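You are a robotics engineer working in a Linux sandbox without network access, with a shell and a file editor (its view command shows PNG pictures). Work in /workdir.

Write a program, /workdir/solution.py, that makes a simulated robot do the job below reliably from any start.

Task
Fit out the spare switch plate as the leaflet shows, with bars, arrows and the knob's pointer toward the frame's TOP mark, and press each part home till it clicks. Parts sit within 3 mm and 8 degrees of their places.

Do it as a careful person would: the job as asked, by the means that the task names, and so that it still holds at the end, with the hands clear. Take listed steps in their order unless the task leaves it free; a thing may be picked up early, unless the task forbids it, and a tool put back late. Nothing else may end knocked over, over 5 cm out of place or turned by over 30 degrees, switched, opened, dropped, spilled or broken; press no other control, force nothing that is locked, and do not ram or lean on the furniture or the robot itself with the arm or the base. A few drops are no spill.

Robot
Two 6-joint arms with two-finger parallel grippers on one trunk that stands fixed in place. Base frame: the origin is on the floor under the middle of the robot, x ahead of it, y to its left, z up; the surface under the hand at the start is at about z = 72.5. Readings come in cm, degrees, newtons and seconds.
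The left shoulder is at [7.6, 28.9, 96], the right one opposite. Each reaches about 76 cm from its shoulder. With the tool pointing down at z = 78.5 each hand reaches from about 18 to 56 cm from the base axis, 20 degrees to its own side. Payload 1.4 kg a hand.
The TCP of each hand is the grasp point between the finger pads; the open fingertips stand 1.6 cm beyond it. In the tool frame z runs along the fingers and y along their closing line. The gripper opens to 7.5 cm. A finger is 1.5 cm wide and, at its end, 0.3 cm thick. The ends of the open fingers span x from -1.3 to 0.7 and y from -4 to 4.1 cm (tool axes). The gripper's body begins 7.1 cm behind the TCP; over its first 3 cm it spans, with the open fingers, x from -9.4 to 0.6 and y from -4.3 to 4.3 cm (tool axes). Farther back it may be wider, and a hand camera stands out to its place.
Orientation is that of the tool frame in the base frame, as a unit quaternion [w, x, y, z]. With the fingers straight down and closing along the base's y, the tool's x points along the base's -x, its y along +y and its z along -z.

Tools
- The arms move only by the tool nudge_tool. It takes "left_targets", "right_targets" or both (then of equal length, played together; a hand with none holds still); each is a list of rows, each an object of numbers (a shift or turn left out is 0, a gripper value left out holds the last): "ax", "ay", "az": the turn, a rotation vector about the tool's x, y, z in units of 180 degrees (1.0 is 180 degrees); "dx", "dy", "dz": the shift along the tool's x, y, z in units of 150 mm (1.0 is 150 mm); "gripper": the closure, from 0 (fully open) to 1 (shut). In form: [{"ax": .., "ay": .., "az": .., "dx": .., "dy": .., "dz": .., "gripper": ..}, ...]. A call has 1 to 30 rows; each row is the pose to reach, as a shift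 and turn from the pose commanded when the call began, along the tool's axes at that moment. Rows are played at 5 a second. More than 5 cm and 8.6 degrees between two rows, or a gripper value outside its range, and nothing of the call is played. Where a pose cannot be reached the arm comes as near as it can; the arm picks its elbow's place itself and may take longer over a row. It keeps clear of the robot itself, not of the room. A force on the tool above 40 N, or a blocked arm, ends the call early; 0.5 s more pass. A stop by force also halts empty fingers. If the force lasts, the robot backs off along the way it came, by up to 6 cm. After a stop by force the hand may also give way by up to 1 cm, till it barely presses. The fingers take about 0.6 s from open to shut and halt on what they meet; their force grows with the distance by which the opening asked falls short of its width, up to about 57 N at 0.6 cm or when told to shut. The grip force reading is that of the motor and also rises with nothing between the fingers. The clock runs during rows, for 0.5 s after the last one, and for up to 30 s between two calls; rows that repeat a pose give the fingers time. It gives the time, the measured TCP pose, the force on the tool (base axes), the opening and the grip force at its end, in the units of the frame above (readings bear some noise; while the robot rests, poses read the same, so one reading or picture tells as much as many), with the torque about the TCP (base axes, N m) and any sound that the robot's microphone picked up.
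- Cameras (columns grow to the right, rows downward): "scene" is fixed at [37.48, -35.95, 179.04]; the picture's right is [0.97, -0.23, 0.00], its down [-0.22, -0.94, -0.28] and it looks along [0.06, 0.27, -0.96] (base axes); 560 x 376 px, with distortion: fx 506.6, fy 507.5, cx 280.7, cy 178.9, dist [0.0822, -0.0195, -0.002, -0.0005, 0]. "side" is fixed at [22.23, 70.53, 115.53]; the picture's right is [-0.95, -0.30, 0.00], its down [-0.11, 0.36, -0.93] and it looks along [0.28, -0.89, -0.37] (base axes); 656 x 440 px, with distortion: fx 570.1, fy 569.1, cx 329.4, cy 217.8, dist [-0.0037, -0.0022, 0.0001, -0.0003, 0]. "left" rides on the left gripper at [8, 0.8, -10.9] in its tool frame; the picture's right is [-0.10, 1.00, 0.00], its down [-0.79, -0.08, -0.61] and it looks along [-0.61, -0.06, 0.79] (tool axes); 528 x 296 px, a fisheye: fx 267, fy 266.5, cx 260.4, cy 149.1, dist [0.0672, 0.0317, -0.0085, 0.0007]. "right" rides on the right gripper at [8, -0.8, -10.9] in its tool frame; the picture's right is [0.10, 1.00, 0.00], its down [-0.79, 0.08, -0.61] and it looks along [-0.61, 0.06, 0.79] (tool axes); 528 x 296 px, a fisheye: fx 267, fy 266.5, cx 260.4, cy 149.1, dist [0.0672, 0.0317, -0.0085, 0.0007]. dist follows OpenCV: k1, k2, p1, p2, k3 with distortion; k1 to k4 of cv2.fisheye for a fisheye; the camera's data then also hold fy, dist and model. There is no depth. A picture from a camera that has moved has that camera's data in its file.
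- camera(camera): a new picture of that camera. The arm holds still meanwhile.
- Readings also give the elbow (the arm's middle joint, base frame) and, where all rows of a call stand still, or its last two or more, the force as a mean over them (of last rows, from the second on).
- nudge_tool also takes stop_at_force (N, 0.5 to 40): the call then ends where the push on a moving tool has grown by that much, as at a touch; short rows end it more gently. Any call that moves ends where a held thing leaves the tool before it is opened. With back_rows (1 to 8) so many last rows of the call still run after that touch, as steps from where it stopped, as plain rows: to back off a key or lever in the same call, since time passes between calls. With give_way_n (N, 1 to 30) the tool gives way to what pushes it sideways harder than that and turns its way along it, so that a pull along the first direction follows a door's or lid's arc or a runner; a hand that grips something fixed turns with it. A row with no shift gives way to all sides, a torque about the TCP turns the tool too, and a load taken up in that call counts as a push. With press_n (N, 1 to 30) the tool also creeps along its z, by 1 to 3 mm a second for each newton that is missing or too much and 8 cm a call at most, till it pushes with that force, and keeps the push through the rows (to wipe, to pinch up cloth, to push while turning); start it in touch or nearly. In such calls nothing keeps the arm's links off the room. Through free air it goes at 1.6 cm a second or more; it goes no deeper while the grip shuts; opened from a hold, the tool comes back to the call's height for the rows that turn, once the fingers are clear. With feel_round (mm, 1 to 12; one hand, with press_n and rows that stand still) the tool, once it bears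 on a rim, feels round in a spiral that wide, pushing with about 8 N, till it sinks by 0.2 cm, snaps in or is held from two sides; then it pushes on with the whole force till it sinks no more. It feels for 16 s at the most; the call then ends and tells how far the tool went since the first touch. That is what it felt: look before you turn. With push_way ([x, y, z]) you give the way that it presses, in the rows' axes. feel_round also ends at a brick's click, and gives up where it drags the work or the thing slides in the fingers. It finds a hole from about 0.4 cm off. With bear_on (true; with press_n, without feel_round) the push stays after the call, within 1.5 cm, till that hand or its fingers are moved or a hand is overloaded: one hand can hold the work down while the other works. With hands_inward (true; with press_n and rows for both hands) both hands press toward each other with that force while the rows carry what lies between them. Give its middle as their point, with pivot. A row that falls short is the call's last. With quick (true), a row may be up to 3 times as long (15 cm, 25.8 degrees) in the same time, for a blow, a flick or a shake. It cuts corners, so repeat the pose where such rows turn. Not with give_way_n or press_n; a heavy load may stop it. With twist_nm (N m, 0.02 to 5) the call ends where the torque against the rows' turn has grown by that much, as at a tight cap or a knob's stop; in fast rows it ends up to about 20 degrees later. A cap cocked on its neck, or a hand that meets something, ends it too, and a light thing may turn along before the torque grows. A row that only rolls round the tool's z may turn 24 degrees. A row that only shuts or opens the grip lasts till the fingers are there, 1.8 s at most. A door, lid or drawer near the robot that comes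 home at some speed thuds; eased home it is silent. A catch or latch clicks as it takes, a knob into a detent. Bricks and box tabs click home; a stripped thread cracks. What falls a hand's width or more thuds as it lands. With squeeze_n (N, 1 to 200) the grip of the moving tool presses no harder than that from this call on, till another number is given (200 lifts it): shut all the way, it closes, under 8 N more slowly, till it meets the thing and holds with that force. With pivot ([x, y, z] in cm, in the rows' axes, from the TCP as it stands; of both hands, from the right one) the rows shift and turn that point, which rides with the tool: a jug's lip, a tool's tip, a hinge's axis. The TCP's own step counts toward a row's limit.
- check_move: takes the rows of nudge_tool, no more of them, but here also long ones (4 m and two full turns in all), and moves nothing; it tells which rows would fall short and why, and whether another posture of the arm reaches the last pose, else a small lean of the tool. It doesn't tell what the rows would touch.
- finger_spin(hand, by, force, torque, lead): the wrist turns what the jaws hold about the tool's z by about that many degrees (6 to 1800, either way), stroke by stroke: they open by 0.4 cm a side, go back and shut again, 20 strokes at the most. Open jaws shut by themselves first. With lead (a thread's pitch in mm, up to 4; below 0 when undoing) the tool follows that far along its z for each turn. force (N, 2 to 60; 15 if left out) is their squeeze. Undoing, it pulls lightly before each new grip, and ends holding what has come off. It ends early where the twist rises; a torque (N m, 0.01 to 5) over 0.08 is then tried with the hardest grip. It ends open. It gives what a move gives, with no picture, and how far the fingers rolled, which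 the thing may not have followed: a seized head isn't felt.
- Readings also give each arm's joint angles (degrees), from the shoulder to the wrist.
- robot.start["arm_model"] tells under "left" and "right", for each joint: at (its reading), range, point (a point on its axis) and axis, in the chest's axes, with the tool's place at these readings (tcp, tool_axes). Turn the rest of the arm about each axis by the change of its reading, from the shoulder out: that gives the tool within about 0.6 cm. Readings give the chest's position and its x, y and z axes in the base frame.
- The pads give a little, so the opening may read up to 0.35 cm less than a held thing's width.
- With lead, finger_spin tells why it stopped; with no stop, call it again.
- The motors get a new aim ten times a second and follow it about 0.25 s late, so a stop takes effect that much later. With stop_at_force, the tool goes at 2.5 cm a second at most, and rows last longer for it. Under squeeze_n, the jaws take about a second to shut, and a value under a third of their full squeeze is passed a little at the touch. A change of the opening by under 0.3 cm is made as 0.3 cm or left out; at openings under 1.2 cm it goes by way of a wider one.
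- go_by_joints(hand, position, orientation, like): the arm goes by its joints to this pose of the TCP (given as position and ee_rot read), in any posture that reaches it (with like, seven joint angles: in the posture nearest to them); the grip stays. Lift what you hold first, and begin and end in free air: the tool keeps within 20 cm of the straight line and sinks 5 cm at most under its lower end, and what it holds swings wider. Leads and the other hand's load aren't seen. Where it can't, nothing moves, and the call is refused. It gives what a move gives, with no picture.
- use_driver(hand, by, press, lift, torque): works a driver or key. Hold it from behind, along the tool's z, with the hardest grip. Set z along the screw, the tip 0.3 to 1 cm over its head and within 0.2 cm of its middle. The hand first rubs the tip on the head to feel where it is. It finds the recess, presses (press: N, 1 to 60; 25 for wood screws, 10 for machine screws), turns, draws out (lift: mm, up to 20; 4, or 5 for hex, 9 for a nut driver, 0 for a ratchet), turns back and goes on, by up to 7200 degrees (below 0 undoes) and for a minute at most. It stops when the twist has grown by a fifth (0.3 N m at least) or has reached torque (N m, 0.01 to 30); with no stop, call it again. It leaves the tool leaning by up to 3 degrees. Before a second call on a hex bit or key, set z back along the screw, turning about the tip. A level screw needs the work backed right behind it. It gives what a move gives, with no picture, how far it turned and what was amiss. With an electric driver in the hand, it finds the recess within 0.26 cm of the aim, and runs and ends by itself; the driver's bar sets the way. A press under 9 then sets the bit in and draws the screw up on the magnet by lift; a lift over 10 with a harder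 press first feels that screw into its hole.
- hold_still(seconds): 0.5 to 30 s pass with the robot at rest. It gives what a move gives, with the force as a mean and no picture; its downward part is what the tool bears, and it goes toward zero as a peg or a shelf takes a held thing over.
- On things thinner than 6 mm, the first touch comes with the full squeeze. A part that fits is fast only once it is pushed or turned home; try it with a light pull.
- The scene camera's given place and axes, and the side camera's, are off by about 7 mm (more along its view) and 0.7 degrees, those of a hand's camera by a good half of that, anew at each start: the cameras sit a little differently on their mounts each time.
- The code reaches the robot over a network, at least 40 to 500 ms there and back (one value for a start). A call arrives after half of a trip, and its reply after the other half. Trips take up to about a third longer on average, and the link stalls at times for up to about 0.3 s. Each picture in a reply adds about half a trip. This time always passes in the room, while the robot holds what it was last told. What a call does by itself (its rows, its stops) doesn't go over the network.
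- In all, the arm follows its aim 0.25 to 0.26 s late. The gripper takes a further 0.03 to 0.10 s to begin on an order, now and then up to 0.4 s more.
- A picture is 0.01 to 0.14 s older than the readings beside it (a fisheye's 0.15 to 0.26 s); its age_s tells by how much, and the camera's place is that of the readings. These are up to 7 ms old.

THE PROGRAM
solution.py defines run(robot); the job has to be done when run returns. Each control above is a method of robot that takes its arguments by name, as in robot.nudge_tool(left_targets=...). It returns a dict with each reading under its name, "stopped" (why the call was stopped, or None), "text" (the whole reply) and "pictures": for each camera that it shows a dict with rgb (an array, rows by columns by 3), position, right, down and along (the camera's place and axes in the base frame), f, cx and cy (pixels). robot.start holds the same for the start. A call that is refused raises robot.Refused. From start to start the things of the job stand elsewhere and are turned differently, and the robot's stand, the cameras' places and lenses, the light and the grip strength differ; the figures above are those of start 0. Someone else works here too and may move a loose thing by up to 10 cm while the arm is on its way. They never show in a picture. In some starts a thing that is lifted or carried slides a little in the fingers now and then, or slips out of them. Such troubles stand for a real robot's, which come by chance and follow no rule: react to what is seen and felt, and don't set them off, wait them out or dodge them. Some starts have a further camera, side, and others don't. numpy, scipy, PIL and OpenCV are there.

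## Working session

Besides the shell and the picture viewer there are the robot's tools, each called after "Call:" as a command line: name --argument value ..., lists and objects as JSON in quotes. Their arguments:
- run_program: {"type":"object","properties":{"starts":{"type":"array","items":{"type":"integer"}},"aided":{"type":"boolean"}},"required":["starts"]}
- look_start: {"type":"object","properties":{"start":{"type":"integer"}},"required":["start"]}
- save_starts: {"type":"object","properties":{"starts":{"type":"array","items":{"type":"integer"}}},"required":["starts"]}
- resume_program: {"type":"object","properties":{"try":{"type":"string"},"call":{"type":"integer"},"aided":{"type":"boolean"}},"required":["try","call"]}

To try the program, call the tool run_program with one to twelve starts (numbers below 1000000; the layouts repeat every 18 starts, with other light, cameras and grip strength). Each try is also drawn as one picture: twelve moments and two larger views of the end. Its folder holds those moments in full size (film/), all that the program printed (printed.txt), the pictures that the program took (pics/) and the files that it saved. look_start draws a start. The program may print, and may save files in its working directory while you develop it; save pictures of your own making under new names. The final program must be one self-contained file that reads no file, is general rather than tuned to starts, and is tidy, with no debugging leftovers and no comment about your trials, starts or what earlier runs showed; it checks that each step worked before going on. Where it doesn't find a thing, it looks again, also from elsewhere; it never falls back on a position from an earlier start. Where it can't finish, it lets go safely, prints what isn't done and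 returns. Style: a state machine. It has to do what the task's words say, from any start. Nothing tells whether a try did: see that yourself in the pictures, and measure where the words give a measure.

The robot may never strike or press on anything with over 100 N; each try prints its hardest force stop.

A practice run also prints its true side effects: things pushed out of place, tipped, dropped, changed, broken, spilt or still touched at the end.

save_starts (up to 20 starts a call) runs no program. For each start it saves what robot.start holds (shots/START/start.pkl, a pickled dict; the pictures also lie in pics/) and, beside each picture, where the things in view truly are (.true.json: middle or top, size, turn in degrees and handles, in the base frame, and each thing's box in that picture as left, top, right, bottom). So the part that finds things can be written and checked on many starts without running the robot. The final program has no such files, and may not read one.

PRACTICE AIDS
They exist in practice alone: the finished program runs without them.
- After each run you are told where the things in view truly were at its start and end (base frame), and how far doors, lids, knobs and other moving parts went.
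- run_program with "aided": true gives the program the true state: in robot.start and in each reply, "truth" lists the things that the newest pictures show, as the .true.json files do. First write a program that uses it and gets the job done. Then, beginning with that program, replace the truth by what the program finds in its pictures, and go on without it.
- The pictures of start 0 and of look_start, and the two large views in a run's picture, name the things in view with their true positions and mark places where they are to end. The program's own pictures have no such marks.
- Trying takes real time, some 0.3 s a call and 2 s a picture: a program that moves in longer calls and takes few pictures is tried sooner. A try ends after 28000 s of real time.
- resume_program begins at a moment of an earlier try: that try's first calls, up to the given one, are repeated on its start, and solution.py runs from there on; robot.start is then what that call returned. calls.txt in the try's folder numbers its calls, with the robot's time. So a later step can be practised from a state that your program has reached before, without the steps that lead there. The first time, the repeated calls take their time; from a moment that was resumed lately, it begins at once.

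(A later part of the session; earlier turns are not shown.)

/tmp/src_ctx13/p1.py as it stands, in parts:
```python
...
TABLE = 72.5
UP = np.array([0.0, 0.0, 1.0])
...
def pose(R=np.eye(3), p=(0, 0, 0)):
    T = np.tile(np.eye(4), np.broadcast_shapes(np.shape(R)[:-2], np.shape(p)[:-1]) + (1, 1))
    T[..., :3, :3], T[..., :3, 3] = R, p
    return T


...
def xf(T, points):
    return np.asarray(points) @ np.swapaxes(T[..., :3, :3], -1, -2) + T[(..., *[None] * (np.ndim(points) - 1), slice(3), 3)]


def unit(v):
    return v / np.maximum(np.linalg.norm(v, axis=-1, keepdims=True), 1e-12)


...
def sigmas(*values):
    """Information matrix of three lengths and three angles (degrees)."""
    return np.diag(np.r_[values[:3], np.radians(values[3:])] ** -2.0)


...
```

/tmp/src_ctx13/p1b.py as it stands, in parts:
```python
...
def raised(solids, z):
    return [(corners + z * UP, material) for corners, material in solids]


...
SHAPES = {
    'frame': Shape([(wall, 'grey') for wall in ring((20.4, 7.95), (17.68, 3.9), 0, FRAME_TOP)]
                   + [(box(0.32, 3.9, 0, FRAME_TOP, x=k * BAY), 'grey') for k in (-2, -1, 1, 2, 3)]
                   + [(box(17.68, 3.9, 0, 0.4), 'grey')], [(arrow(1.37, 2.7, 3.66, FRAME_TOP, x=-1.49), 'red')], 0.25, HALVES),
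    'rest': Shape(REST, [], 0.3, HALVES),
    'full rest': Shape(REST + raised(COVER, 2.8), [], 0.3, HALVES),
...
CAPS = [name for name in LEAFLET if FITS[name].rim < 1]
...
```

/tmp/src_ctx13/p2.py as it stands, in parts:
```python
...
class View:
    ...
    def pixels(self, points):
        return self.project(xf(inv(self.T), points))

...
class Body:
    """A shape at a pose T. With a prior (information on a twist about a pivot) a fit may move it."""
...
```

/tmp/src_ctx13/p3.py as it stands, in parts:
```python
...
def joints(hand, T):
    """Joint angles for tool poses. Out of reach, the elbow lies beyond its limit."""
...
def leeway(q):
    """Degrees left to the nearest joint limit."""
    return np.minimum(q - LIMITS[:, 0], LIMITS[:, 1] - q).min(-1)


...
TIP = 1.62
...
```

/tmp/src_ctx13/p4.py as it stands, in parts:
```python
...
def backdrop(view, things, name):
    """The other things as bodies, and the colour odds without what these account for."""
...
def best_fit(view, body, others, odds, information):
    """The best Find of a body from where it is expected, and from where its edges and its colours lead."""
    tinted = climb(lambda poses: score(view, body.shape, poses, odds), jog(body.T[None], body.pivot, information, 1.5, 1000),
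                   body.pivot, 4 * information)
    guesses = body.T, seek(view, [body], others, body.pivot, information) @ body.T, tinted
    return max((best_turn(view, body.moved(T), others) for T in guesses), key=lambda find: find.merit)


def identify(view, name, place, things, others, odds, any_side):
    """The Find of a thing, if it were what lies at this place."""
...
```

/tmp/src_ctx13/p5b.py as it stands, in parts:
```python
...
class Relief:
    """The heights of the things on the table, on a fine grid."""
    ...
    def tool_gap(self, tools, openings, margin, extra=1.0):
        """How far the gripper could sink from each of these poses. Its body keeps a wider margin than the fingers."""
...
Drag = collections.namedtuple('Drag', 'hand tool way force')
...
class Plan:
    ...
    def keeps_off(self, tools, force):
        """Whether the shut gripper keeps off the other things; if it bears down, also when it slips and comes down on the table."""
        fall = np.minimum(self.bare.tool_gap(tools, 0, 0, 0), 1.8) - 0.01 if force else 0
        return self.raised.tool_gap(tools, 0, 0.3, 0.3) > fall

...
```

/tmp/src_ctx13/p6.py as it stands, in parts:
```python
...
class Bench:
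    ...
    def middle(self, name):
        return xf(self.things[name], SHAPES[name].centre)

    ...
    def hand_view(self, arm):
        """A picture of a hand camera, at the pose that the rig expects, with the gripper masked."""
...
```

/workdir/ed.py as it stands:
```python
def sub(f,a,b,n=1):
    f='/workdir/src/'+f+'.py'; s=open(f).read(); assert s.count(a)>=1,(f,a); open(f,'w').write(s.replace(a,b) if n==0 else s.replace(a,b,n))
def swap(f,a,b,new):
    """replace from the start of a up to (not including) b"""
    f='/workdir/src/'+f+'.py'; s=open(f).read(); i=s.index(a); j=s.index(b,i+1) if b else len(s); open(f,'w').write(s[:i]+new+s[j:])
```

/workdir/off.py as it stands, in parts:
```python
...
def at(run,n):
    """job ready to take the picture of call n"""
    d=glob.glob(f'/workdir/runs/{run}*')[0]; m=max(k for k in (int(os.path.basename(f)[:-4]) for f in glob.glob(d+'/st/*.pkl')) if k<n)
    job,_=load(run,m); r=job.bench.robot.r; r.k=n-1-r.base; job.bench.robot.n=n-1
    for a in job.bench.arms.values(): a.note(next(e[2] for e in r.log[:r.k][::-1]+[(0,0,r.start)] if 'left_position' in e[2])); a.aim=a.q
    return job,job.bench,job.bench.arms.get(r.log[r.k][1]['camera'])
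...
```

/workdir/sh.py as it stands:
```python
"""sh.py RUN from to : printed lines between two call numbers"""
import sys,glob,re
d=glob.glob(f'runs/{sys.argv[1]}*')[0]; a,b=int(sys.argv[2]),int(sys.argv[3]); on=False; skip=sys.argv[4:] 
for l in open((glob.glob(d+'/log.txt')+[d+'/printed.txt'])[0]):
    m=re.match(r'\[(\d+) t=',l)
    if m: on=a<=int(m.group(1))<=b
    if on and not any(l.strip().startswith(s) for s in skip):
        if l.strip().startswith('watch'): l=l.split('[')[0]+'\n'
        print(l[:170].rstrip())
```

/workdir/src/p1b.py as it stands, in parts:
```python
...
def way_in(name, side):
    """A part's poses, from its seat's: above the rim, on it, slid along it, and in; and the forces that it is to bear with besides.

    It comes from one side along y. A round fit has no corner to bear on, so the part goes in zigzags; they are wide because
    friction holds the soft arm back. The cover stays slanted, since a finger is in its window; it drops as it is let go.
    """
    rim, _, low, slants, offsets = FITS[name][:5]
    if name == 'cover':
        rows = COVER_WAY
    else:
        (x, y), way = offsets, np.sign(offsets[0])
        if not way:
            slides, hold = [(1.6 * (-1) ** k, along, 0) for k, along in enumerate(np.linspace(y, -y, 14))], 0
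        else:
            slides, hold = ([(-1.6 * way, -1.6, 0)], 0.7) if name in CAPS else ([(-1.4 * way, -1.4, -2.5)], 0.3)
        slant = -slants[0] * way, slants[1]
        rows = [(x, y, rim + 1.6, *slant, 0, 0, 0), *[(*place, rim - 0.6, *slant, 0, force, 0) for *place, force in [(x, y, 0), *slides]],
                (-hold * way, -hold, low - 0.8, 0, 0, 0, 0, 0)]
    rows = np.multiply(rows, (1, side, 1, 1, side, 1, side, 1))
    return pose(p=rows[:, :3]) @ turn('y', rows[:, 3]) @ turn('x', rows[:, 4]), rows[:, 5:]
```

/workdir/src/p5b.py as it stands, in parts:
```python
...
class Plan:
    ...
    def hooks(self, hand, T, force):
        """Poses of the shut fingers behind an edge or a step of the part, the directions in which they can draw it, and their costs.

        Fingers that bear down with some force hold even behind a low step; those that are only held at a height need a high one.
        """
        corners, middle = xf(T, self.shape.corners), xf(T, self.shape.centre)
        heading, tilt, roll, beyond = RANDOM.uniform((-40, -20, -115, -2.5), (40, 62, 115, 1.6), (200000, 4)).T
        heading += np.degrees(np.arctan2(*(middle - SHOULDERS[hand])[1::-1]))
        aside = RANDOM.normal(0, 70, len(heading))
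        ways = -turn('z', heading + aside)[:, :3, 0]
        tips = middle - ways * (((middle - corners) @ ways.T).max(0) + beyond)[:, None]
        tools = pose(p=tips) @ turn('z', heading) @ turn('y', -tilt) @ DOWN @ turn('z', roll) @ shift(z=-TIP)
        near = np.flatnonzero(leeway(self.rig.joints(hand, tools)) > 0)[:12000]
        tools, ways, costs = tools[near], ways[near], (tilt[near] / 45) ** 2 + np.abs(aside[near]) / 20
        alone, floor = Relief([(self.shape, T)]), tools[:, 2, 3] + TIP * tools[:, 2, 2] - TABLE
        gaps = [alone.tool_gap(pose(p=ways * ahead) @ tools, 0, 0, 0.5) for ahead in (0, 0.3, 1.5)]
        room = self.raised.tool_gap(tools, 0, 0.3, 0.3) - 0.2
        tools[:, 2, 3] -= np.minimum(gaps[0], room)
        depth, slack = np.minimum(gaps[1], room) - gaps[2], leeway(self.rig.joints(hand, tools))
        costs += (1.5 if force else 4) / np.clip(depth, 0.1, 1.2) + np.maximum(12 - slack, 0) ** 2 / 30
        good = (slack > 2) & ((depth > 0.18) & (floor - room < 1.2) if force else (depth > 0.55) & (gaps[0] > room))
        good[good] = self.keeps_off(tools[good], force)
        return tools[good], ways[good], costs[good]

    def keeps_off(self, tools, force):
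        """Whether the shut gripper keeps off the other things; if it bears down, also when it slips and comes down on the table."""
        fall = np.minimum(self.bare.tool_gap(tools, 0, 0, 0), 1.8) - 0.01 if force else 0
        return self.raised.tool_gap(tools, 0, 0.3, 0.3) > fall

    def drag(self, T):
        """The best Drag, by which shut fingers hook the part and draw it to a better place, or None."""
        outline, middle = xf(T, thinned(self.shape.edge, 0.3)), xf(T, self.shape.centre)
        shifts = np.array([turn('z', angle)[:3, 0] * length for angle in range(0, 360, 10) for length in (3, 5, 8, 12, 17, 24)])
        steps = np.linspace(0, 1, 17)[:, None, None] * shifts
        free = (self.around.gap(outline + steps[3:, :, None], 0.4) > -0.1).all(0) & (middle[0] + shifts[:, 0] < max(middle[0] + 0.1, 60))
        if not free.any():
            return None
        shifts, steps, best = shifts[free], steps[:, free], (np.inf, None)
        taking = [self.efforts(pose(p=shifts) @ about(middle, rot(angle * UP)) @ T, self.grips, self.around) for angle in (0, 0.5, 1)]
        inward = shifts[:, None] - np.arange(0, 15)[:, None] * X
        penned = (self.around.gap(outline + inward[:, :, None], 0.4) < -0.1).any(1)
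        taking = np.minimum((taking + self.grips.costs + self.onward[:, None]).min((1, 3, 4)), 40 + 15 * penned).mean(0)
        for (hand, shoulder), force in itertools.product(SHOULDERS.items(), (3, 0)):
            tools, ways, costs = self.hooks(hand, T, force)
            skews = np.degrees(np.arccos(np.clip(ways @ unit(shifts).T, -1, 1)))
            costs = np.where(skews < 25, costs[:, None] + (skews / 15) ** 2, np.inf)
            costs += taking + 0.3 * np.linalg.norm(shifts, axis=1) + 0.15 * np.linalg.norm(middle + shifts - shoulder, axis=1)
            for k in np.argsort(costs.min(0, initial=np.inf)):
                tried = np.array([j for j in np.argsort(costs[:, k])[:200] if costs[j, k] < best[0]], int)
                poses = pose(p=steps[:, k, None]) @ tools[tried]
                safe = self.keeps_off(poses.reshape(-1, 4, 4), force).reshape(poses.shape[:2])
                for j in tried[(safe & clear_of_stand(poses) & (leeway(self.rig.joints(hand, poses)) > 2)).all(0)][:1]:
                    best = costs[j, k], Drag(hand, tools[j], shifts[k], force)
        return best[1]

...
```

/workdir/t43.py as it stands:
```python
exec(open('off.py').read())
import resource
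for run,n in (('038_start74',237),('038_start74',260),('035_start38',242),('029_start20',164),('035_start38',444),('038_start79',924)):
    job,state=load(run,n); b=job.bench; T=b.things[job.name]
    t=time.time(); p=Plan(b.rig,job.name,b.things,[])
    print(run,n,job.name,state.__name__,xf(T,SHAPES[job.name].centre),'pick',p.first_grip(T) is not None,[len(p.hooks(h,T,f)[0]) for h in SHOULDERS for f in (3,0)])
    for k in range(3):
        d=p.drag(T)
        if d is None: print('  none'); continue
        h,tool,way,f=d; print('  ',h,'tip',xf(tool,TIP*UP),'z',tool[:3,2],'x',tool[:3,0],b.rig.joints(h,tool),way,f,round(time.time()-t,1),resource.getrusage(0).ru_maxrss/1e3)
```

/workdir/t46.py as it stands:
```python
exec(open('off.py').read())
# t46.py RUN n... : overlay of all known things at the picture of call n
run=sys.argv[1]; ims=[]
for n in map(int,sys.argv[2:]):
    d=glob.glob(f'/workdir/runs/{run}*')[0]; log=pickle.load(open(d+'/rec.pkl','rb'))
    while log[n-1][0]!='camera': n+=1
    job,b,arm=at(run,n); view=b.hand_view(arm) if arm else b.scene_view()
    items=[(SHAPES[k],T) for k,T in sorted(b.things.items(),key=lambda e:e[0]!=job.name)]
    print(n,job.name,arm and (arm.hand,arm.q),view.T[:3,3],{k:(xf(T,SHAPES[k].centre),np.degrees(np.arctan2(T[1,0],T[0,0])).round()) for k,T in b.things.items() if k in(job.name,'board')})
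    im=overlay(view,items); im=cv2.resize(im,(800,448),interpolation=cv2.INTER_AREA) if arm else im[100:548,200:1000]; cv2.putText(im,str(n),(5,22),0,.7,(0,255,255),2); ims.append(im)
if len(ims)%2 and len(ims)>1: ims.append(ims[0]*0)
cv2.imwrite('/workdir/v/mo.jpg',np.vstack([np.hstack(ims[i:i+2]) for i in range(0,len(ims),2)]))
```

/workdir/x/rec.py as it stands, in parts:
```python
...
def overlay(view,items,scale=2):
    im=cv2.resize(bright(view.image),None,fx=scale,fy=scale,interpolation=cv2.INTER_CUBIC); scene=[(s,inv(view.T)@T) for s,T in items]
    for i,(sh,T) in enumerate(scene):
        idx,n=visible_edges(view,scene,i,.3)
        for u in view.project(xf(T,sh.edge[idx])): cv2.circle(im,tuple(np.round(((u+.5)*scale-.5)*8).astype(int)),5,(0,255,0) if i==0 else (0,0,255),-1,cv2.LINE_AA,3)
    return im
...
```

View /workdir/v/mo.jpg

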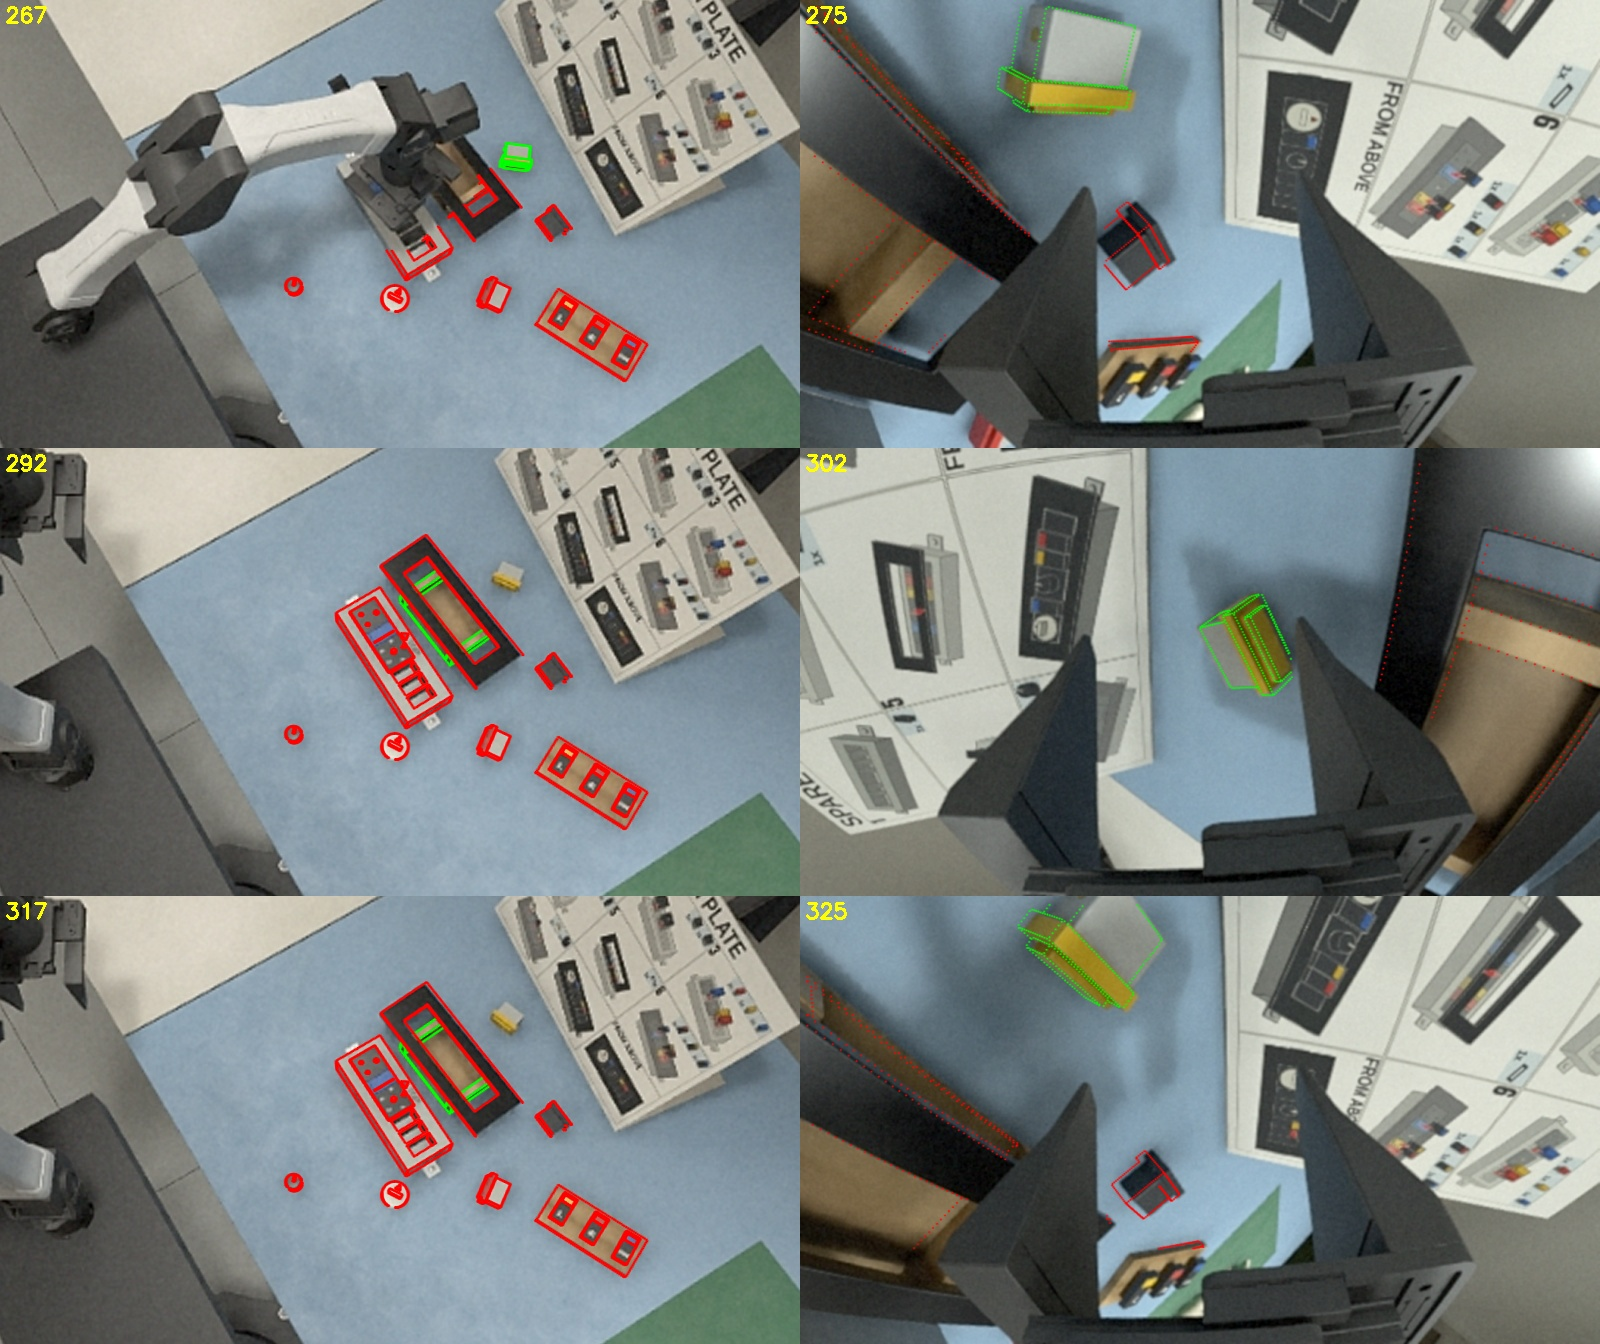

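```bash
cd /workdir; cat > /tmp/e1.py <<'EOF'
from ed import *
swap('p1b',"            slides, hold = [(1.6 * (-1) ** k, along, 0)","    rows = np.multiply(rows",
'''            slides, hold = [(1.6 * (-1) ** k, along) for k, along in enumerate(np.linspace(y, -y, 14))], 0
        else:
            slides, hold = ([(-1.6 * way, -1.6)], 0.7) if name in CAPS else ([(-1.4 * way, -1.4)], 0.3)
        slant = -slants[0] * way, slants[1]
        rows = [(x, y, rim + 1.6, *slant), *[(*place, rim - 0.6, *slant) for place in [(x, y), *slides]], (-hold * way, -hold, low - 0.8, 0, 0)]
        rows = np.pad(rows, ((0, 0), (0, 3)))
''')
swap('p5b',"        tools, ways, costs = tools[near]","    def keeps_off",
'''        tools, costs, alone = tools[near], (tilt[near] / 45) ** 2 + np.abs(aside[near]) / 20, Relief([(self.shape, T)])
        room = self.raised.tool_gap(tools, 0, 0.3, 0.3) - 0.2
        spare = np.maximum(room - alone.tool_gap(tools, 0, 0, 0.5), 0)
        tools[:, 2, 3] -= room - spare
        tips, axes = xf(tools, TIP * UP), tools[:, :3, 2]
        touches = tips + 0.8 * axes * (corners[:, 2].max() - tips[:, 2:]) / axes[:, 2:]
        ways = unit((middle - touches) * (1, 1, 0))
        close, far = [alone.tool_gap(pose(p=ways * ahead) @ tools, 0, 0, 0.5) for ahead in (0.3, 1.5)]
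        depth, slack = np.minimum(close, spare) - far, leeway(self.rig.joints(hand, tools))
        costs += (1.5 if force else 4) / np.clip(depth, 0.1, 1.2) + np.maximum(12 - slack, 0) ** 2 / 30
        good = (slack > 2) & ((depth > 0.18) & (tips[:, 2] - spare < TABLE + 1.2) if force else (depth > 0.55) & (spare == 0))
        good[good] = self.keeps_off(tools[good], force)
        return tools[good], ways[good], costs[good]

''')
sub('p5b',"costs = np.where(skews < 25, costs[:, None] + (skews / 15) ** 2, np.inf)","costs = np.where(skews < 25, costs[:, None] + (skews / 10) ** 2, np.inf)")
sub('p5b',"""                    best = costs[j, k], Drag(hand, tools[j], shifts[k], force)
""","""                    broadside = abs(tools[j, :3, 1] @ unit(shifts[k])) > 0.55
                    best = costs[j, k], Drag(hand, tools[j], shifts[k] * (1 if broadside else min(1, 6 / np.linalg.norm(shifts[k]))), force)
""")
sub('p5b','''        """The best Drag, by which shut fingers hook the part and draw it to a better place, or None."""''',
'''        """The best Drag, by which shut fingers hook the part and draw it to a better place, or None.

        The part soon rolls off the fingers' narrow edge, so with that they go only a short stretch at a time.
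        """''')
EOF
python3 /tmp/e1.py; sed -i "s/for run,n in (/for run,n in (('041_start92',270),('041_start110',262),/" t43.py; python3 t43.py
```

```text
041_start92 270 yellow switch fetch [73.7  19.98 73.53] pick False [0, 86, 0, 0]
   left tip [74.95 16.38 74.58] z [ 0.73 -0.18 -0.66] x [-0.13  0.91 -0.39] [-13.92  84.79  30.37  15.85  -0.92  60.61] [-1.04  5.91  0.  ] 0 5.4 338.86
   left tip [74.06 16.21 74.36] z [ 0.68 -0.19 -0.71] x [ 0.08  0.98 -0.18] [-14.55  81.38  37.57  15.41  -1.3   77.65] [-1.04  5.91  0.  ] 0 7.5 338.896
   left tip [74.31 15.81 74.29] z [ 0.67 -0.29 -0.69] x [-0.01  0.92 -0.39] [-12.77  83.16  32.84  17.46  -8.19  66.87] [0. 6. 0.] 0 9.8 338.936
041_start110 262 yellow switch fetch [74.63 22.26 73.53] pick False [0, 78, 0, 0]
   left tip [74.89 18.45 74.4 ] z [ 0.71 -0.15 -0.69] x [-0.24  0.87 -0.44] [-14.34  84.51  29.56  19.06   0.24  53.63] [0. 6. 0.] 0 5.3 338.936
   left tip [75.37 18.22 73.86] z [ 0.64  0.05 -0.77] x [ 0.11 -0.99  0.03] [ -10.07   86.09   27.33   27.34    7.62 -101.46] [-1.04  5.91  0.  ] 0 7.4 338.936
   left tip [75.09 18.85 74.29] z [ 0.67  0.22 -0.71] x [ 0.23 -0.97 -0.08] [ -12.85   80.36   39.77   19.08   19.65 -104.07] [-1.04  5.91  0.  ] 0 9.5 338.936
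038_start74 237 yellow switch fetch [74.59 19.42 73.53] pick False [1, 86, 0, 0]
   left tip [74.9  15.7  74.37] z [ 0.6  -0.38 -0.7 ] x [ 0.34  0.92 -0.21] [-10.84  80.17  39.71  16.33 -15.63  90.1 ] [-1.04  5.91  0.  ] 0 5.0 350.104
   left tip [75.49 15.55 74.53] z [ 0.71 -0.2  -0.67] x [-0.08  0.93 -0.37] [-13.99  84.74  30.47  16.67  -2.14  63.32] [0. 6. 0.] 0 7.2 350.104
   left tip [75.29 15.55 74.59] z [ 0.59 -0.45 -0.67] x [ 0.27  0.9  -0.35] [ -9.53  82.24  35.13  17.47 -20.57  82.25] [-1.04  5.91  0.  ] 0 9.4 350.104
038_start74 260 yellow switch fetch [75.99 22.36 73.53] pick False [309, 280, 0, 0]
   left tip [78.07 25.93 74.08] z [ 0.7   0.21 -0.68] x [ 0.15 -0.98 -0.15] [ -2.85  87.65  26.93  19.4   14.19 -89.61] [-3.86 -4.6   0.  ] 0 5.1 350.104
   left tip [77.93 25.71 74.2 ] z [ 0.79 -0.03 -0.61] x [-0.32 -0.87 -0.38] [  0.72  85.66  33.18   7.91  -2.05 -58.04] [-3.86 -4.6   0.  ] 0 7.4 350.104
   left tip [78.71 24.46 74.07] z [ 0.73  0.2  -0.65] x [ 0.16 -0.98 -0.12] [ -4.05  89.01  26.    16.88  14.41 -91.6 ] [-3.86 -4.6   0.  ] 0 9.6 350.104
035_start38 242 yellow switch fetch [74.24 20.66 73.53] pick False [1, 77, 0, 0]
   left tip [74.58 17.   74.16] z [ 0.64 -0.04 -0.77] x [ 0.01 -1.    0.06] [ -8.21  83.98  31.6   24.03   2.11 -96.71] [-1.04  5.91  0.  ] 0 5.0 354.72
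   left tip [74.88 16.64 74.4 ] z [ 0.69 -0.22 -0.69] x [-0.03  0.94 -0.33] [-13.81  84.16  31.35  17.55  -3.45  67.36] [0. 6. 0.] 0 7.1 354.72
   left tip [74.51 16.47 73.98] z [ 0.62 -0.19 -0.76] x [0.33 0.94 0.03] [-14.57  85.12  29.69  24.34  -2.56  96.93] [0. 6. 0.] 0 9.1 354.72
029_start20 164 yellow switch fetch [74.3  19.97 73.53] pick False [1, 78, 0, 0]
   left tip [76.11 16.64 74.54] z [ 0.73 -0.01 -0.68] x [-0.27 -0.92 -0.27] [ -8.62  86.3   27.31  19.07   4.72 -71.16] [-1.04  5.91  0.  ] 0 4.7 354.72
   left tip [74.26 16.2  74.09] z [ 0.69 -0.14 -0.71] x [-0.07  0.97 -0.25] [-15.23  83.06  33.51  18.37   1.84  68.61] [0. 6. 0.] 0 6.8 354.72
   left tip [75.36 16.13 74.44] z [ 0.65 -0.32 -0.69] x [ 0.18  0.95 -0.26] [-11.95  82.36  35.06  16.65 -10.88  80.65] [-1.04  5.91  0.  ] 0 8.8 354.72
035_start38 444 blank survey [72.53  8.61 73.51] pick True [276, 277, 35, 38]
   left tip [75.74  8.78 74.38] z [ 0.82 -0.17 -0.55] x [ 0.2   0.98 -0.  ] [-22.86  90.66  29.51   3.14   8.53  85.78] [-5.64 -2.05  0.  ] 3 5.2 354.72
   left tip [75.82  9.72 74.29] z [ 0.79 -0.22 -0.57] x [ 0.15  0.97 -0.17] [-20.87  88.78  31.03   4.22   3.63  77.2 ] [-5.2 -3.   0. ] 0 7.5 354.72
   left tip [75.4   8.98 74.38] z [ 0.73 -0.37 -0.58] x [ 0.29  0.93 -0.23] [-18.79  84.85  37.59   2.71  -7.45  80.71] [-11.82  -2.08   0.  ] 0 9.8 354.72
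038_start79 924 knob fetch [71.24  3.18 73.24] pick False [1044, 355, 700, 315]
   right tip [72.96  4.44 73.87] z [ 0.61  0.63 -0.48] x [ 0.68 -0.73 -0.1 ] [ 28.25  90.57  33.7   -6.47  14.03 -97.6 ] [-4.6  -3.86  0.  ] 3 8.4 385.864
   right tip [72.95  4.97 73.92] z [ 0.65  0.6  -0.47] x [ 0.6  -0.78 -0.17] [ 29.5   92.13  30.    -5.19  10.48 -90.77] [-3.86 -4.6   0.  ] 3 12.4 385.864
   right tip [72.74  4.96 73.72] z [ 0.64  0.57 -0.51] x [ 0.68 -0.73  0.05] [  29.99   91.59   31.5    -3.67    8.63 -104.6 ] [-3.86 -4.6   0.  ] 3 16.5 385.912
```

```bash
cd /workdir; cat runs/041_start57/printed.txt | cut -c1-600; grep -n "board" runs/041_start57/log.txt | tail -30 | cut -c1-220; cat runs/041_start58/printed.txt | cut -c1-600
```

```text
blue switch @176: sv lk gr ca in ca in(220) pr * ck
red switch @300: sv lk sv(306) lk gr ca sd lk(336) gr ca ca(355) in pr * ck
cover @444: sv lk gr ca ca in pr * ck
yellow rocker @615: sv lk gr <yellow rocker: the fingers do not get round it> RECOVER(651) sv(652) lk gr <yellow rocker: the fingers did not shut on it as they should> RECOVER(669) sv(670) lk(672) gr(675) <yellow rocker: the fingers did not shut on it as they should> RECOVER(692) sv(693) lk(695) gr(698) ca ga in ca sd lk(769) gr(773) ca(786) ga(794) in(806) pr * ck
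red rocker @834: sv lk gr <red rocker: the fingers did not shut on it as they should> RECOVER(853) sv(854) lk gr <red rocker: the fingers did not shut on it as they should> RECOVER(876) sv(877) lk(879) SWEEP(882) <red rocker: it is not to be found> RECOVER(938) sv(938) lk(943) sv(946) lk(951) sv(955) SWEEP(964) <red rocker: it is not to be found> RECOVER(1021) sv(1021) lk(1026) sv(1030) SWEEP(1039) <red rocker: it is not to be found> RECOVER(1097) sv(1097) lk(1102) SWEEP(1105) <red rocker: it is not to be found> RECOVER(1163) <STOPPED>
4:    full board 0.7395613422047906
29:    around [('board', 0.58, 283), ('guard', 0.83, 109), ('yellow switch', 0.25, 12), ('blank', 0.3, 193)]
35:    around [('board', 0.85, 27), ('guard', 0.75, 12), ('yellow switch', 0.0, 0), ('blank', 0.0, 0)]
191:    around [('board', 0.83, 100), ('blank', 0.34, 156)]
197:    around [('board', 0.71, 202), ('blank', 0.33, 245)]
304:    around [('board', 0.78, 157), ('blue rocker', 0.73, 26), ('yellow rocker', 0.46, 186), ('red rocker', 0.69, 85)]
310:    around [('board', 0.85, 191), ('yellow rocker', 0.84, 121), ('red rocker', 1.0, 88)]
395:    around [('board', 0.93, 169), ('yellow rocker', 0.95, 152), ('red rocker', 0.65, 162)]
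401:    around [('board', 0.48, 206), ('yellow rocker', 0.75, 143), ('red rocker', 0.67, 180)]
462:    recheck knob:0.81/0.01 yellow rocker:0.81/0.1 red rocker:0.84/0.09 board:0.89/0.24
465:    around [('board', 0.86, 229), ('red rocker', 0.96, 119)]
471:    around [('board', 0.36, 247), ('red rocker', 0.88, 182)]
485:    around [('board', 0.83, 249), ('red rocker', 0.6, 57)]
491:    around [('board', 0.73, 85), ('red rocker', 0.52, 179)]
501:    around [('board', 0.85, 248), ('red rocker', 0.43, 72)]
507:    around [('board', 0.63, 84), ('red rocker', 0.72, 180)]
519:    around [('board', 0.85, 239), ('red rocker', 0.95, 81)]
525:    around [('board', 0.89, 230), ('red rocker', 0.94, 186)]
615:    around [('board', 0.5, 252)]
621:    around [('board', 0.14, 219)]
632:    around [('board', 0.63, 267)]
638:    around [('board', 0.22, 166)]
653:    recheck board:0.48/0.77 board:0.49/0.78 knob:0.75/0.01 knob:0.77/0.0
658:    recheck board:0.46/0.77 knob:0.72/0.01 knob:0.78/0.0 guard:0.85/0.29
663:    recheck board:0.36/0.58 board:0.48/0.76 knob:0.75/0.0 knob:0.75/0.0
668:    recheck board:0.38/0.69 board:0.48/0.78 knob:0.75/0.0 knob:0.8/0.0
673:    recheck board:0.43/0.66 board:0.46/0.77 knob:0.73/0.02 knob:0.73/0.0
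678:    recheck board:0.34/0.42 board:0.38/0.42 knob:0.73/0.0 knob:0.78/0.01
blue switch @178: sv lk gr ca sd lk gr ca sd(227) lk(232) gr(235) ca(247) in pr * ck
blue rocker @546: sv lk sv(552) lk sv(560) SWEEP(569) <blue rocker: it is not to be found> RECOVER(626) sv(626) lk(631) sv(634) SWEEP(643) <blue rocker: it is not to be found> RECOVER(701) sv(701) lk(706) gr sv(715) SWEEP(724) <blue rocker: it is not to be found> RECOVER(781) sv(781) lk(786) sv(789) lk(794) {795 {'right hand out of reach, approached as far as the arm can': } gr FETCH(798) <blue rocker: no hand can reach it> RECOVER(798) sv(798) <STOPPED>
```

```bash
cd /workdir; python3 t46.py 041_start57 700 760 800 850 882 900
```

```text
705 yellow rocker ('right', array([ 5.95, 74.2 , 25.9 , 55.03, -3.31, 10.04])) [ 53.11 -24.65  86.97] {'board': (array([ 65.33, -30.57,  73.55]), np.float64(-98.0)), 'yellow rocker': (array([ 66.07, -25.43,  74.56]), np.float64(-98.0))}
761 yellow rocker ('right', array([ 33.92,  55.46,  61.33,  39.96, -10.03,  29.15])) [40.85 -2.75 87.21] {'board': (array([ 65.74, -30.63,  73.55]), np.float64(-99.0))}
801 yellow rocker ('right', array([ 30.09,  65.99,  39.58,  59.16,  21.69, -59.04])) [ 53.49 -12.49  87.67] {'board': (array([ 65.74, -30.63,  73.55]), np.float64(-99.0))}
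851 red rocker ('right', array([-12.36,  74.96,  44.93,  46.96,  30.26, 108.93])) [ 64.59 -29.86  88.58] {'board': (array([ 65.74, -30.63,  73.55]), np.float64(-99.0)), 'red rocker': (array([ 65.1 , -30.92,  74.56]), np.float64(-98.0))}
882 red rocker ('right', array([ 16.81,  73.96,  45.26,  39.02, -43.47, -57.77])) [ 55.45 -28.38  90.08] {'board': (array([ 65.74, -30.63,  73.55]), np.float64(-99.0)), 'red rocker': (array([ 66.84, -28.83,  74.56]), np.float64(-106.0))}
900 red rocker ('right', array([  7.14,   0.73, 136.51,  47.74,  -4.22, -40.01])) [ 20.28 -37.08  96.69] {'board': (array([ 65.74, -30.63,  73.55]), np.float64(-99.0))}
```

View /workdir/v/mo.jpg

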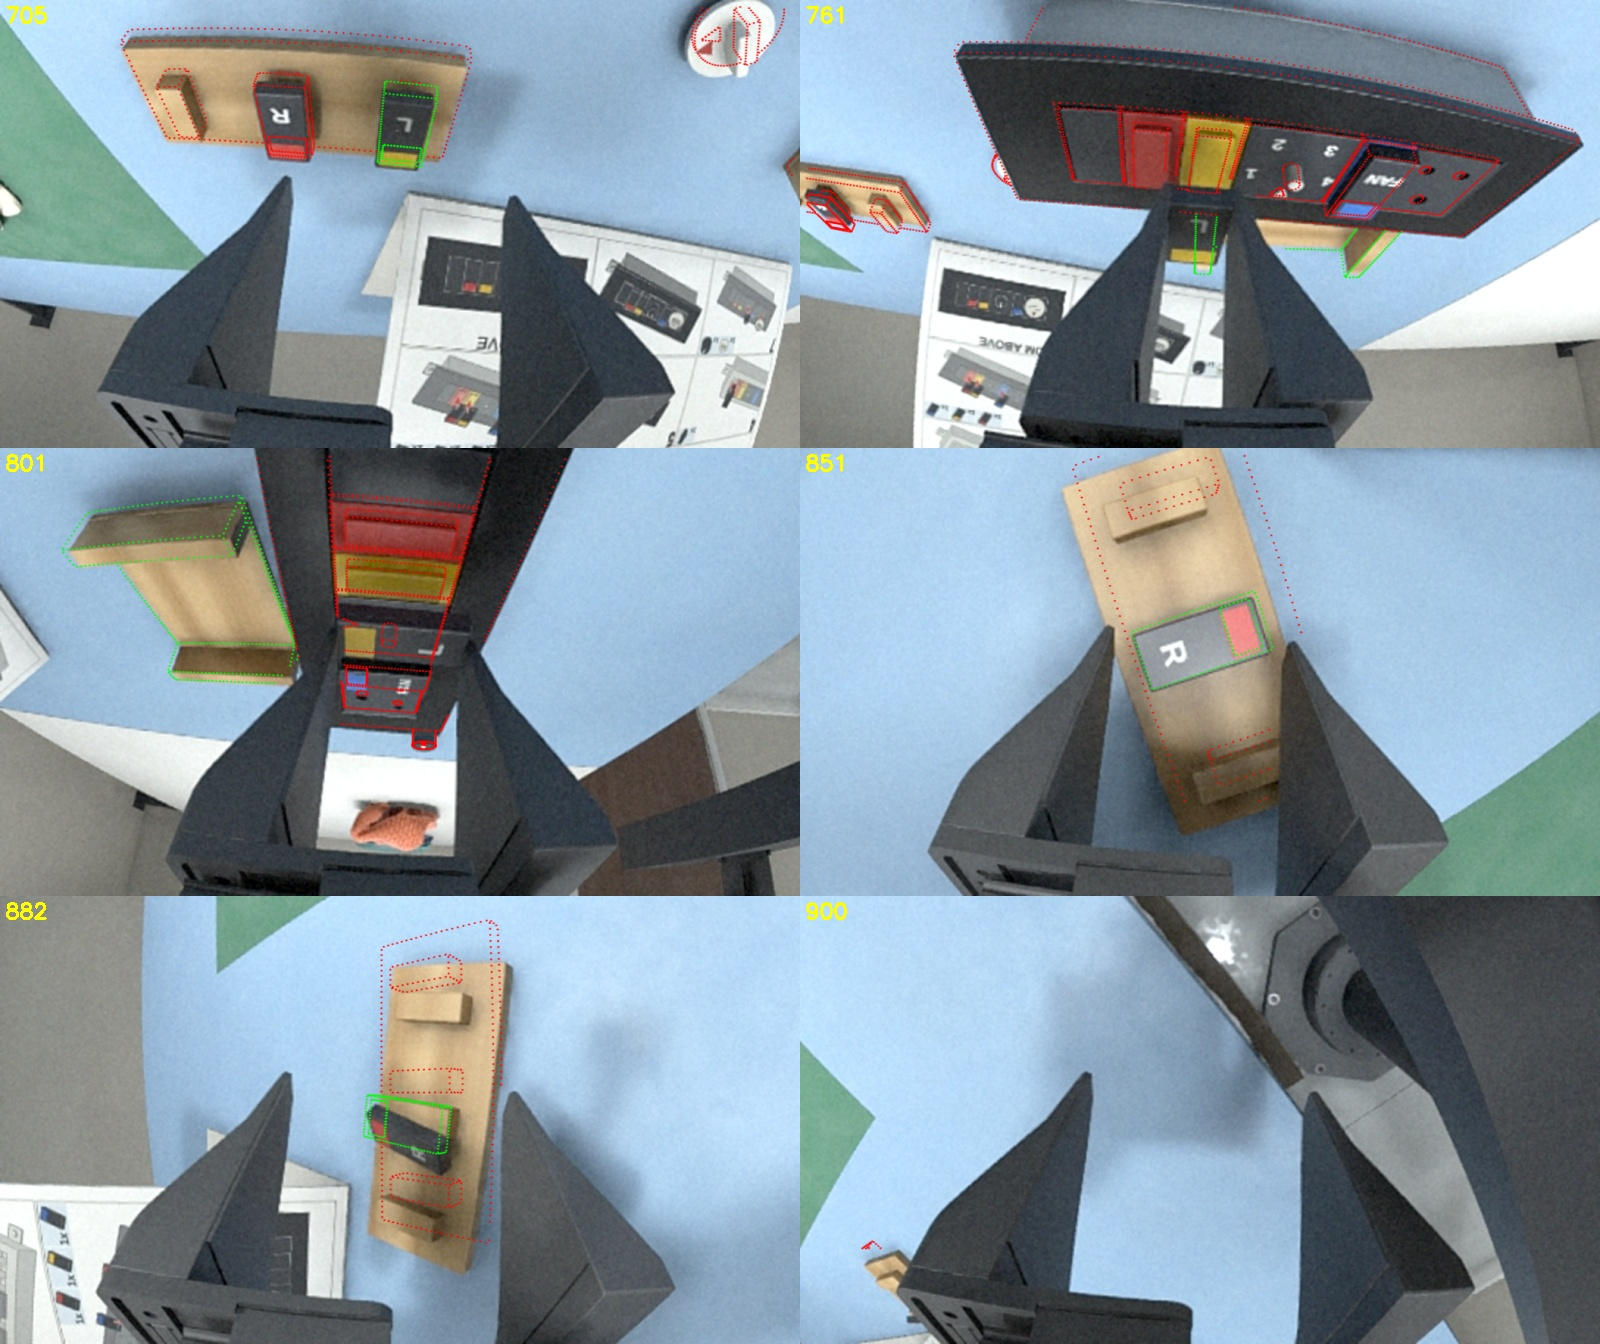

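```bash
cd /workdir; python3 sh.py 041_start57 615 700 recheck around camera; python3 sh.py 041_start57 834 882 recheck around camera
```

```text
[615 t=1192 cpu=86] blue rocker choose
[615 t=1192 cpu=86] yellow rocker survey
[617 t=1196 cpu=86] yellow rocker look
    observe yellow rocker [('yellow rocker', 0.97, 0.98), ('yellow rocker', 0.98, 0.99)]
[622 t=1211 cpu=87] yellow rocker grasp
    pick right 2.1 [ 5.89 76.09 32.63 46.78 -2.98  9.61] [ 0.   -1.2   0.38] [ 0.    0.38 -0.92]
    settle [-0.07 -0.07 -0.03]
    observe yellow rocker [('yellow rocker', 0.96, 0.96)]
    settle [0.17 0.07 0.22]
    settle [ 0.03 -0.03  0.41]
    settle [-0.06  0.01 -0.13]
    settle [-0.06  0.   -0.38]
    settle [0.17 0.05 0.51]
    settle [-0.39 -0.01 -0.92]
yellow rocker: the fingers do not get round it
[651 t=1271 cpu=88] yellow rocker recover
[652 t=1272 cpu=88] yellow rocker survey
[654 t=1274 cpu=88] yellow rocker look
    observe yellow rocker [('yellow rocker', 0.92, 0.93), ('yellow rocker', 0.95, 0.95)]
[657 t=1278 cpu=89] yellow rocker grasp
    pick right 4.4 [ -6.42  74.8   45.94  43.6   28.96 114.68] [-0.03  0.    0.35] [-0.5   0.   -0.87]
    settle [0.2  0.01 0.46]
    observe yellow rocker [('yellow rocker', 0.99, 0.98)]
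    settle [-0.04  0.02 -0.06]
    gripped [-0.13 -0.03  0.15] 4.71
yellow rocker: the fingers did not shut on it as they should
[669 t=1305 cpu=90] yellow rocker recover
[670 t=1307 cpu=90] yellow rocker survey
[672 t=1308 cpu=90] yellow rocker look
    observe yellow rocker [('yellow rocker', 0.98, 1.0), ('yellow rocker', 0.98, 1.0)]
[675 t=1315 cpu=91] yellow rocker grasp
    pick right 4.4 [ -6.24  74.99  45.51  43.99  29.08 114.46] [-0.03  0.    0.35] [-0.5   0.   -0.87]
    settle [ 0.07 -0.1   0.18]
    observe yellow rocker [('yellow rocker', 1.01, 0.99)]
    settle [-0.21  0.06 -0.14]
    settle [ 0.19 -0.04 -0.01]
    settle [-0.12 -0.08 -0.13]
    gripped [-0.17 -0.07  0.05] 4.74
yellow rocker: the fingers did not shut on it as they should
[692 t=1354 cpu=91] yellow rocker recover
[693 t=1355 cpu=91] yellow rocker survey
[695 t=1357 cpu=92] yellow rocker look
    observe yellow rocker [('yellow rocker', 0.88, 0.91), ('yellow rocker', 0.89, 0.92)]
[698 t=1364 cpu=92] yellow rocker grasp
    pick right 2.1 [ 6.03 76.94 30.84 47.66 -3.32 10.21] [ 0.   -1.2   0.38] [ 0.    0.38 -0.92]
    settle [-0.07  0.08 -0.16]
    observe yellow rocker [('yellow rocker', 0.97, 0.96)]
    settle [ 0.21 -0.04  0.21]
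    settle [ 0.05  0.03 -0.15]
    settle [0.3  0.06 0.33]
    settle [ 0.29 -0.    0.06]
    settle [ 0.03 -0.   -0.27]
    settle [ 0.31 -0.03  0.33]
    gripped [-0.41  0.01 -0.18] 2.04
[834 t=1610 cpu=108] yellow rocker choose
[834 t=1610 cpu=108] red rocker survey
[836 t=1614 cpu=108] red rocker look
    observe red rocker [('red rocker', 0.75, 0.8), ('red rocker', 0.74, 0.8)]
[839 t=1619 cpu=109] red rocker grasp
    pick right 4.4 [-12.27  76.93  41.42  49.04  30.44 108.2 ] [-0.03  0.    0.35] [-0.5   0.   -0.87]
    settle [0.08 0.11 0.15]
    observe red rocker [('red rocker', 0.94, 1.0)]
    settle [-0.2  -0.04 -0.26]
    settle [ 0.14 -0.03  0.1 ]
    gripped [-0.    0.08  0.13] 3.54
red rocker: the fingers did not shut on it as they should
[853 t=1652 cpu=110] red rocker recover
[854 t=1653 cpu=110] red rocker survey
[856 t=1655 cpu=110] red rocker look
    observe red rocker [('red rocker', 0.85, 0.86), ('red rocker', 0.8, 0.81)]
[859 t=1661 cpu=110] red rocker grasp
    pick right 4.4 [ -4.42  75.54  36.9   42.2   33.12 -52.79] [-0.13 -0.    0.41] [-0.61 -0.   -0.79]
    settle [0.25 0.03 0.35]
    observe red rocker [('red rocker', 0.62, 0.84)]
    settle [ 0.08 -0.07  0.04]
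    settle [-0.16 -0.01  0.08]
    gripped [ 0.04  0.12 -0.13] 4.74
red rocker: the fingers did not shut on it as they should
[876 t=1696 cpu=111] red rocker recover
[877 t=1698 cpu=111] red rocker survey
[879 t=1700 cpu=111] red rocker look
    observe red rocker [('red rocker', 0.13, 0.33), ('red rocker', 0.23, 0.46)]
[882 t=1705 cpu=112] red rocker sweep
red rocker: it is not to be found
```

```bash
cd /workdir; cat > t47.py <<'EOF'
# statistics of rocker picks: swivel, elbow, gripped opening
import glob,re,sys
for d in sorted(glob.glob('runs/0[34]*_start*/log.txt')):
    name=None; pick=None
    for l in open(d):
        m=re.match(r'\[(\d+) t=(\d+) cpu=(\d+)\] (.*) (\w+)$',l)
        if m: name=m.group(4); n=m.group(1)
        if name and 'rocker' in name:
            if l.strip().startswith('pick'): pick=l.strip()
            if l.strip().startswith('gripped') and pick:
                w=float(pick.split()[2]); o=float(l.split()[-1])
                if not -0.45<o-w<0.3 or (len(sys.argv)>1): print(d[5:-8],n,name,pick[5:],l.strip())
            if 'get round' in l: print(d[5:-8],n,name,pick[5:],'NOT ROUND')
EOF
python3 t47.py; python3 t47.py all | wc -l;  python3 t47.py all | awk '{print $6}' | sort | uniq -c
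```

```text
041_start57 622 yellow rocker right 2.1 [ 5.89 76.09 32.63 46.78 -2.98  9.61] [ 0.   -1.2   0.38] [ 0.    0.38 -0.92] NOT ROUND
041_start57 657 yellow rocker right 4.4 [ -6.42  74.8   45.94  43.6   28.96 114.68] [-0.03  0.    0.35] [-0.5   0.   -0.87] gripped [-0.13 -0.03  0.15] 4.71
041_start57 675 yellow rocker right 4.4 [ -6.24  74.99  45.51  43.99  29.08 114.46] [-0.03  0.    0.35] [-0.5   0.   -0.87] gripped [-0.17 -0.07  0.05] 4.74
041_start57 839 red rocker right 4.4 [-12.27  76.93  41.42  49.04  30.44 108.2 ] [-0.03  0.    0.35] [-0.5   0.   -0.87] gripped [-0.    0.08  0.13] 3.54
041_start57 859 red rocker right 4.4 [ -4.42  75.54  36.9   42.2   33.12 -52.79] [-0.13 -0.    0.41] [-0.61 -0.   -0.79] gripped [ 0.04  0.12 -0.13] 4.74
141
     51 2.1
     90 4.4
```

```bash
cd /workdir; cat > t48.py <<'EOF'
exec(open('off.py').read())
ims=[]
def leaning_fit(view,name,T,others,odds,sig):
    body=Body(SHAPES[name],T,sigmas(*sig))
    return best_fit(view,body,others,odds,body.prior)
for run,n in (('041_start57',882),('041_start57',946),('041_start57',955),('041_start57',1030),('041_start57',1105),('041_start58',552),('041_start58',560),('041_start58',634),('041_start58',789)):
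    job,b,arm=at(run,n); name=job.name; view=b.hand_view(arm); others,odds=backdrop(view,b.things,name)
    t=time.time(); f0=identify(view,name,b.middle(name)[:2],b.things,others,odds,True); t1=time.time()
    out=[]
    for sig in ((0.7,0.7,0.5,15,15,15),(0.7,0.7,0.5,25,25,20)):
        for rep in range(2):
            f=leaning_fit(view,name,f0.body.T,others,odds,sig); f2=leaning_fit(view,name,f.body.T,others,odds,sig); out+=[f,f2]
    f=max(out,key=lambda f:f.merit)
    print(run,n,name,round(f0.merit,2),[(round(float(f.merit),2),round(float(f.body.match),2)) for f in out],xf(f.body.T,SHAPES[name].centre),f.body.T[2,:3],round(t1-t,1),round((time.time()-t1)/8,1))
    view.T=f.camera; im=overlay(view,[(SHAPES[name],f.body.T)],3); u=(view.pixels(xf(f.body.T,SHAPES[name].centre))*3).astype(int)
    im=cv2.copyMakeBorder(im,200,200,200,200,0); ims.append(im[u[1]:u[1]+400,u[0]:u[0]+400])
ims+=[ims[0]*0]*(-len(ims)%3)
cv2.imwrite('/workdir/v/mo.jpg',np.vstack([np.hstack(ims[i:i+3]) for i in range(0,len(ims),3)]))
EOF
python3 t48.py
```

```text
041_start57 882 red rocker 0.23 [(0.47, 0.59), (0.55, 0.64), (0.18, 0.49), (0.26, 0.36), (0.18, 0.49), (0.4, 0.53), (0.28, 0.37), (0.21, 0.36)] [ 66.62 -28.69  75.02] [-0.8   0.52  0.29] 0.4 0.2
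041_start57 946 red rocker 0.09 [(0.16, 0.4), (0.16, 0.39), (0.18, 0.55), (0.18, 0.58), (0.16, 0.4), (0.24, 0.53), (0.21, 0.47), (0.35, 0.66)] [ 77.36 -21.1   73.29] [ 0.93  0.23 -0.3 ] 0.3 0.1
041_start57 955 red rocker 0.1 [(0.89, 0.92), (0.9, 0.94), (0.89, 0.92), (0.9, 0.94), (0.89, 0.92), (0.91, 0.94), (0.89, 0.92), (0.91, 0.94)] [ 66.79 -28.24  74.64] [ 0.63 -0.03  0.77] 0.4 0.2
041_start57 1030 red rocker 0.08 [(0.76, 0.84), (0.8, 0.88), (0.77, 0.87), (0.79, 0.89), (0.78, 0.88), (0.79, 0.89), (0.78, 0.88), (0.79, 0.89)] [ 66.67 -28.27  74.82] [0.64 0.   0.76] 0.4 0.2
041_start57 1105 red rocker 0.12 [(0.81, 0.87), (0.84, 0.9), (0.46, 0.7), (0.81, 0.87), (0.82, 0.87), (0.84, 0.9), (0.82, 0.87), (0.84, 0.9)] [ 66.85 -28.3   74.67] [ 0.63 -0.01  0.77] 0.3 0.2
041_start58 552 blue rocker 0.17 [(0.28, 0.5), (0.24, 0.43), (0.28, 0.5), (0.24, 0.43), (0.24, 0.42), (0.25, 0.44), (0.24, 0.43), (0.27, 0.48)] [ 16.22 -18.49  72.87] [ 0.3   0.03 -0.95] 0.3 0.1
041_start58 560 blue rocker 0.09 [(0.41, 0.47), (0.51, 0.66), (0.5, 0.56), (0.47, 0.53), (0.36, 0.48), (0.45, 0.52), (0.41, 0.66), (0.41, 0.56)] [56.6  17.71 72.86] [-0.22 -0.74  0.64] 0.3 0.1
041_start58 634 blue rocker 0.16 [(0.46, 0.58), (0.56, 0.67), (0.48, 0.6), (0.56, 0.67), (0.55, 0.64), (0.52, 0.63), (0.29, 0.4), (0.39, 0.52)] [54.92 18.13 74.65] [ 0.07 -0.96  0.26] 0.3 0.1
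041_start58 789 blue rocker 0.09 [(0.41, 0.48), (0.5, 0.64), (0.5, 0.59), (0.4, 0.47), (0.45, 0.56), (0.45, 0.55), (0.43, 0.68), (0.33, 0.5)] [56.64 17.73 72.85] [-0.21 -0.74  0.64] 0.3 0.1
```

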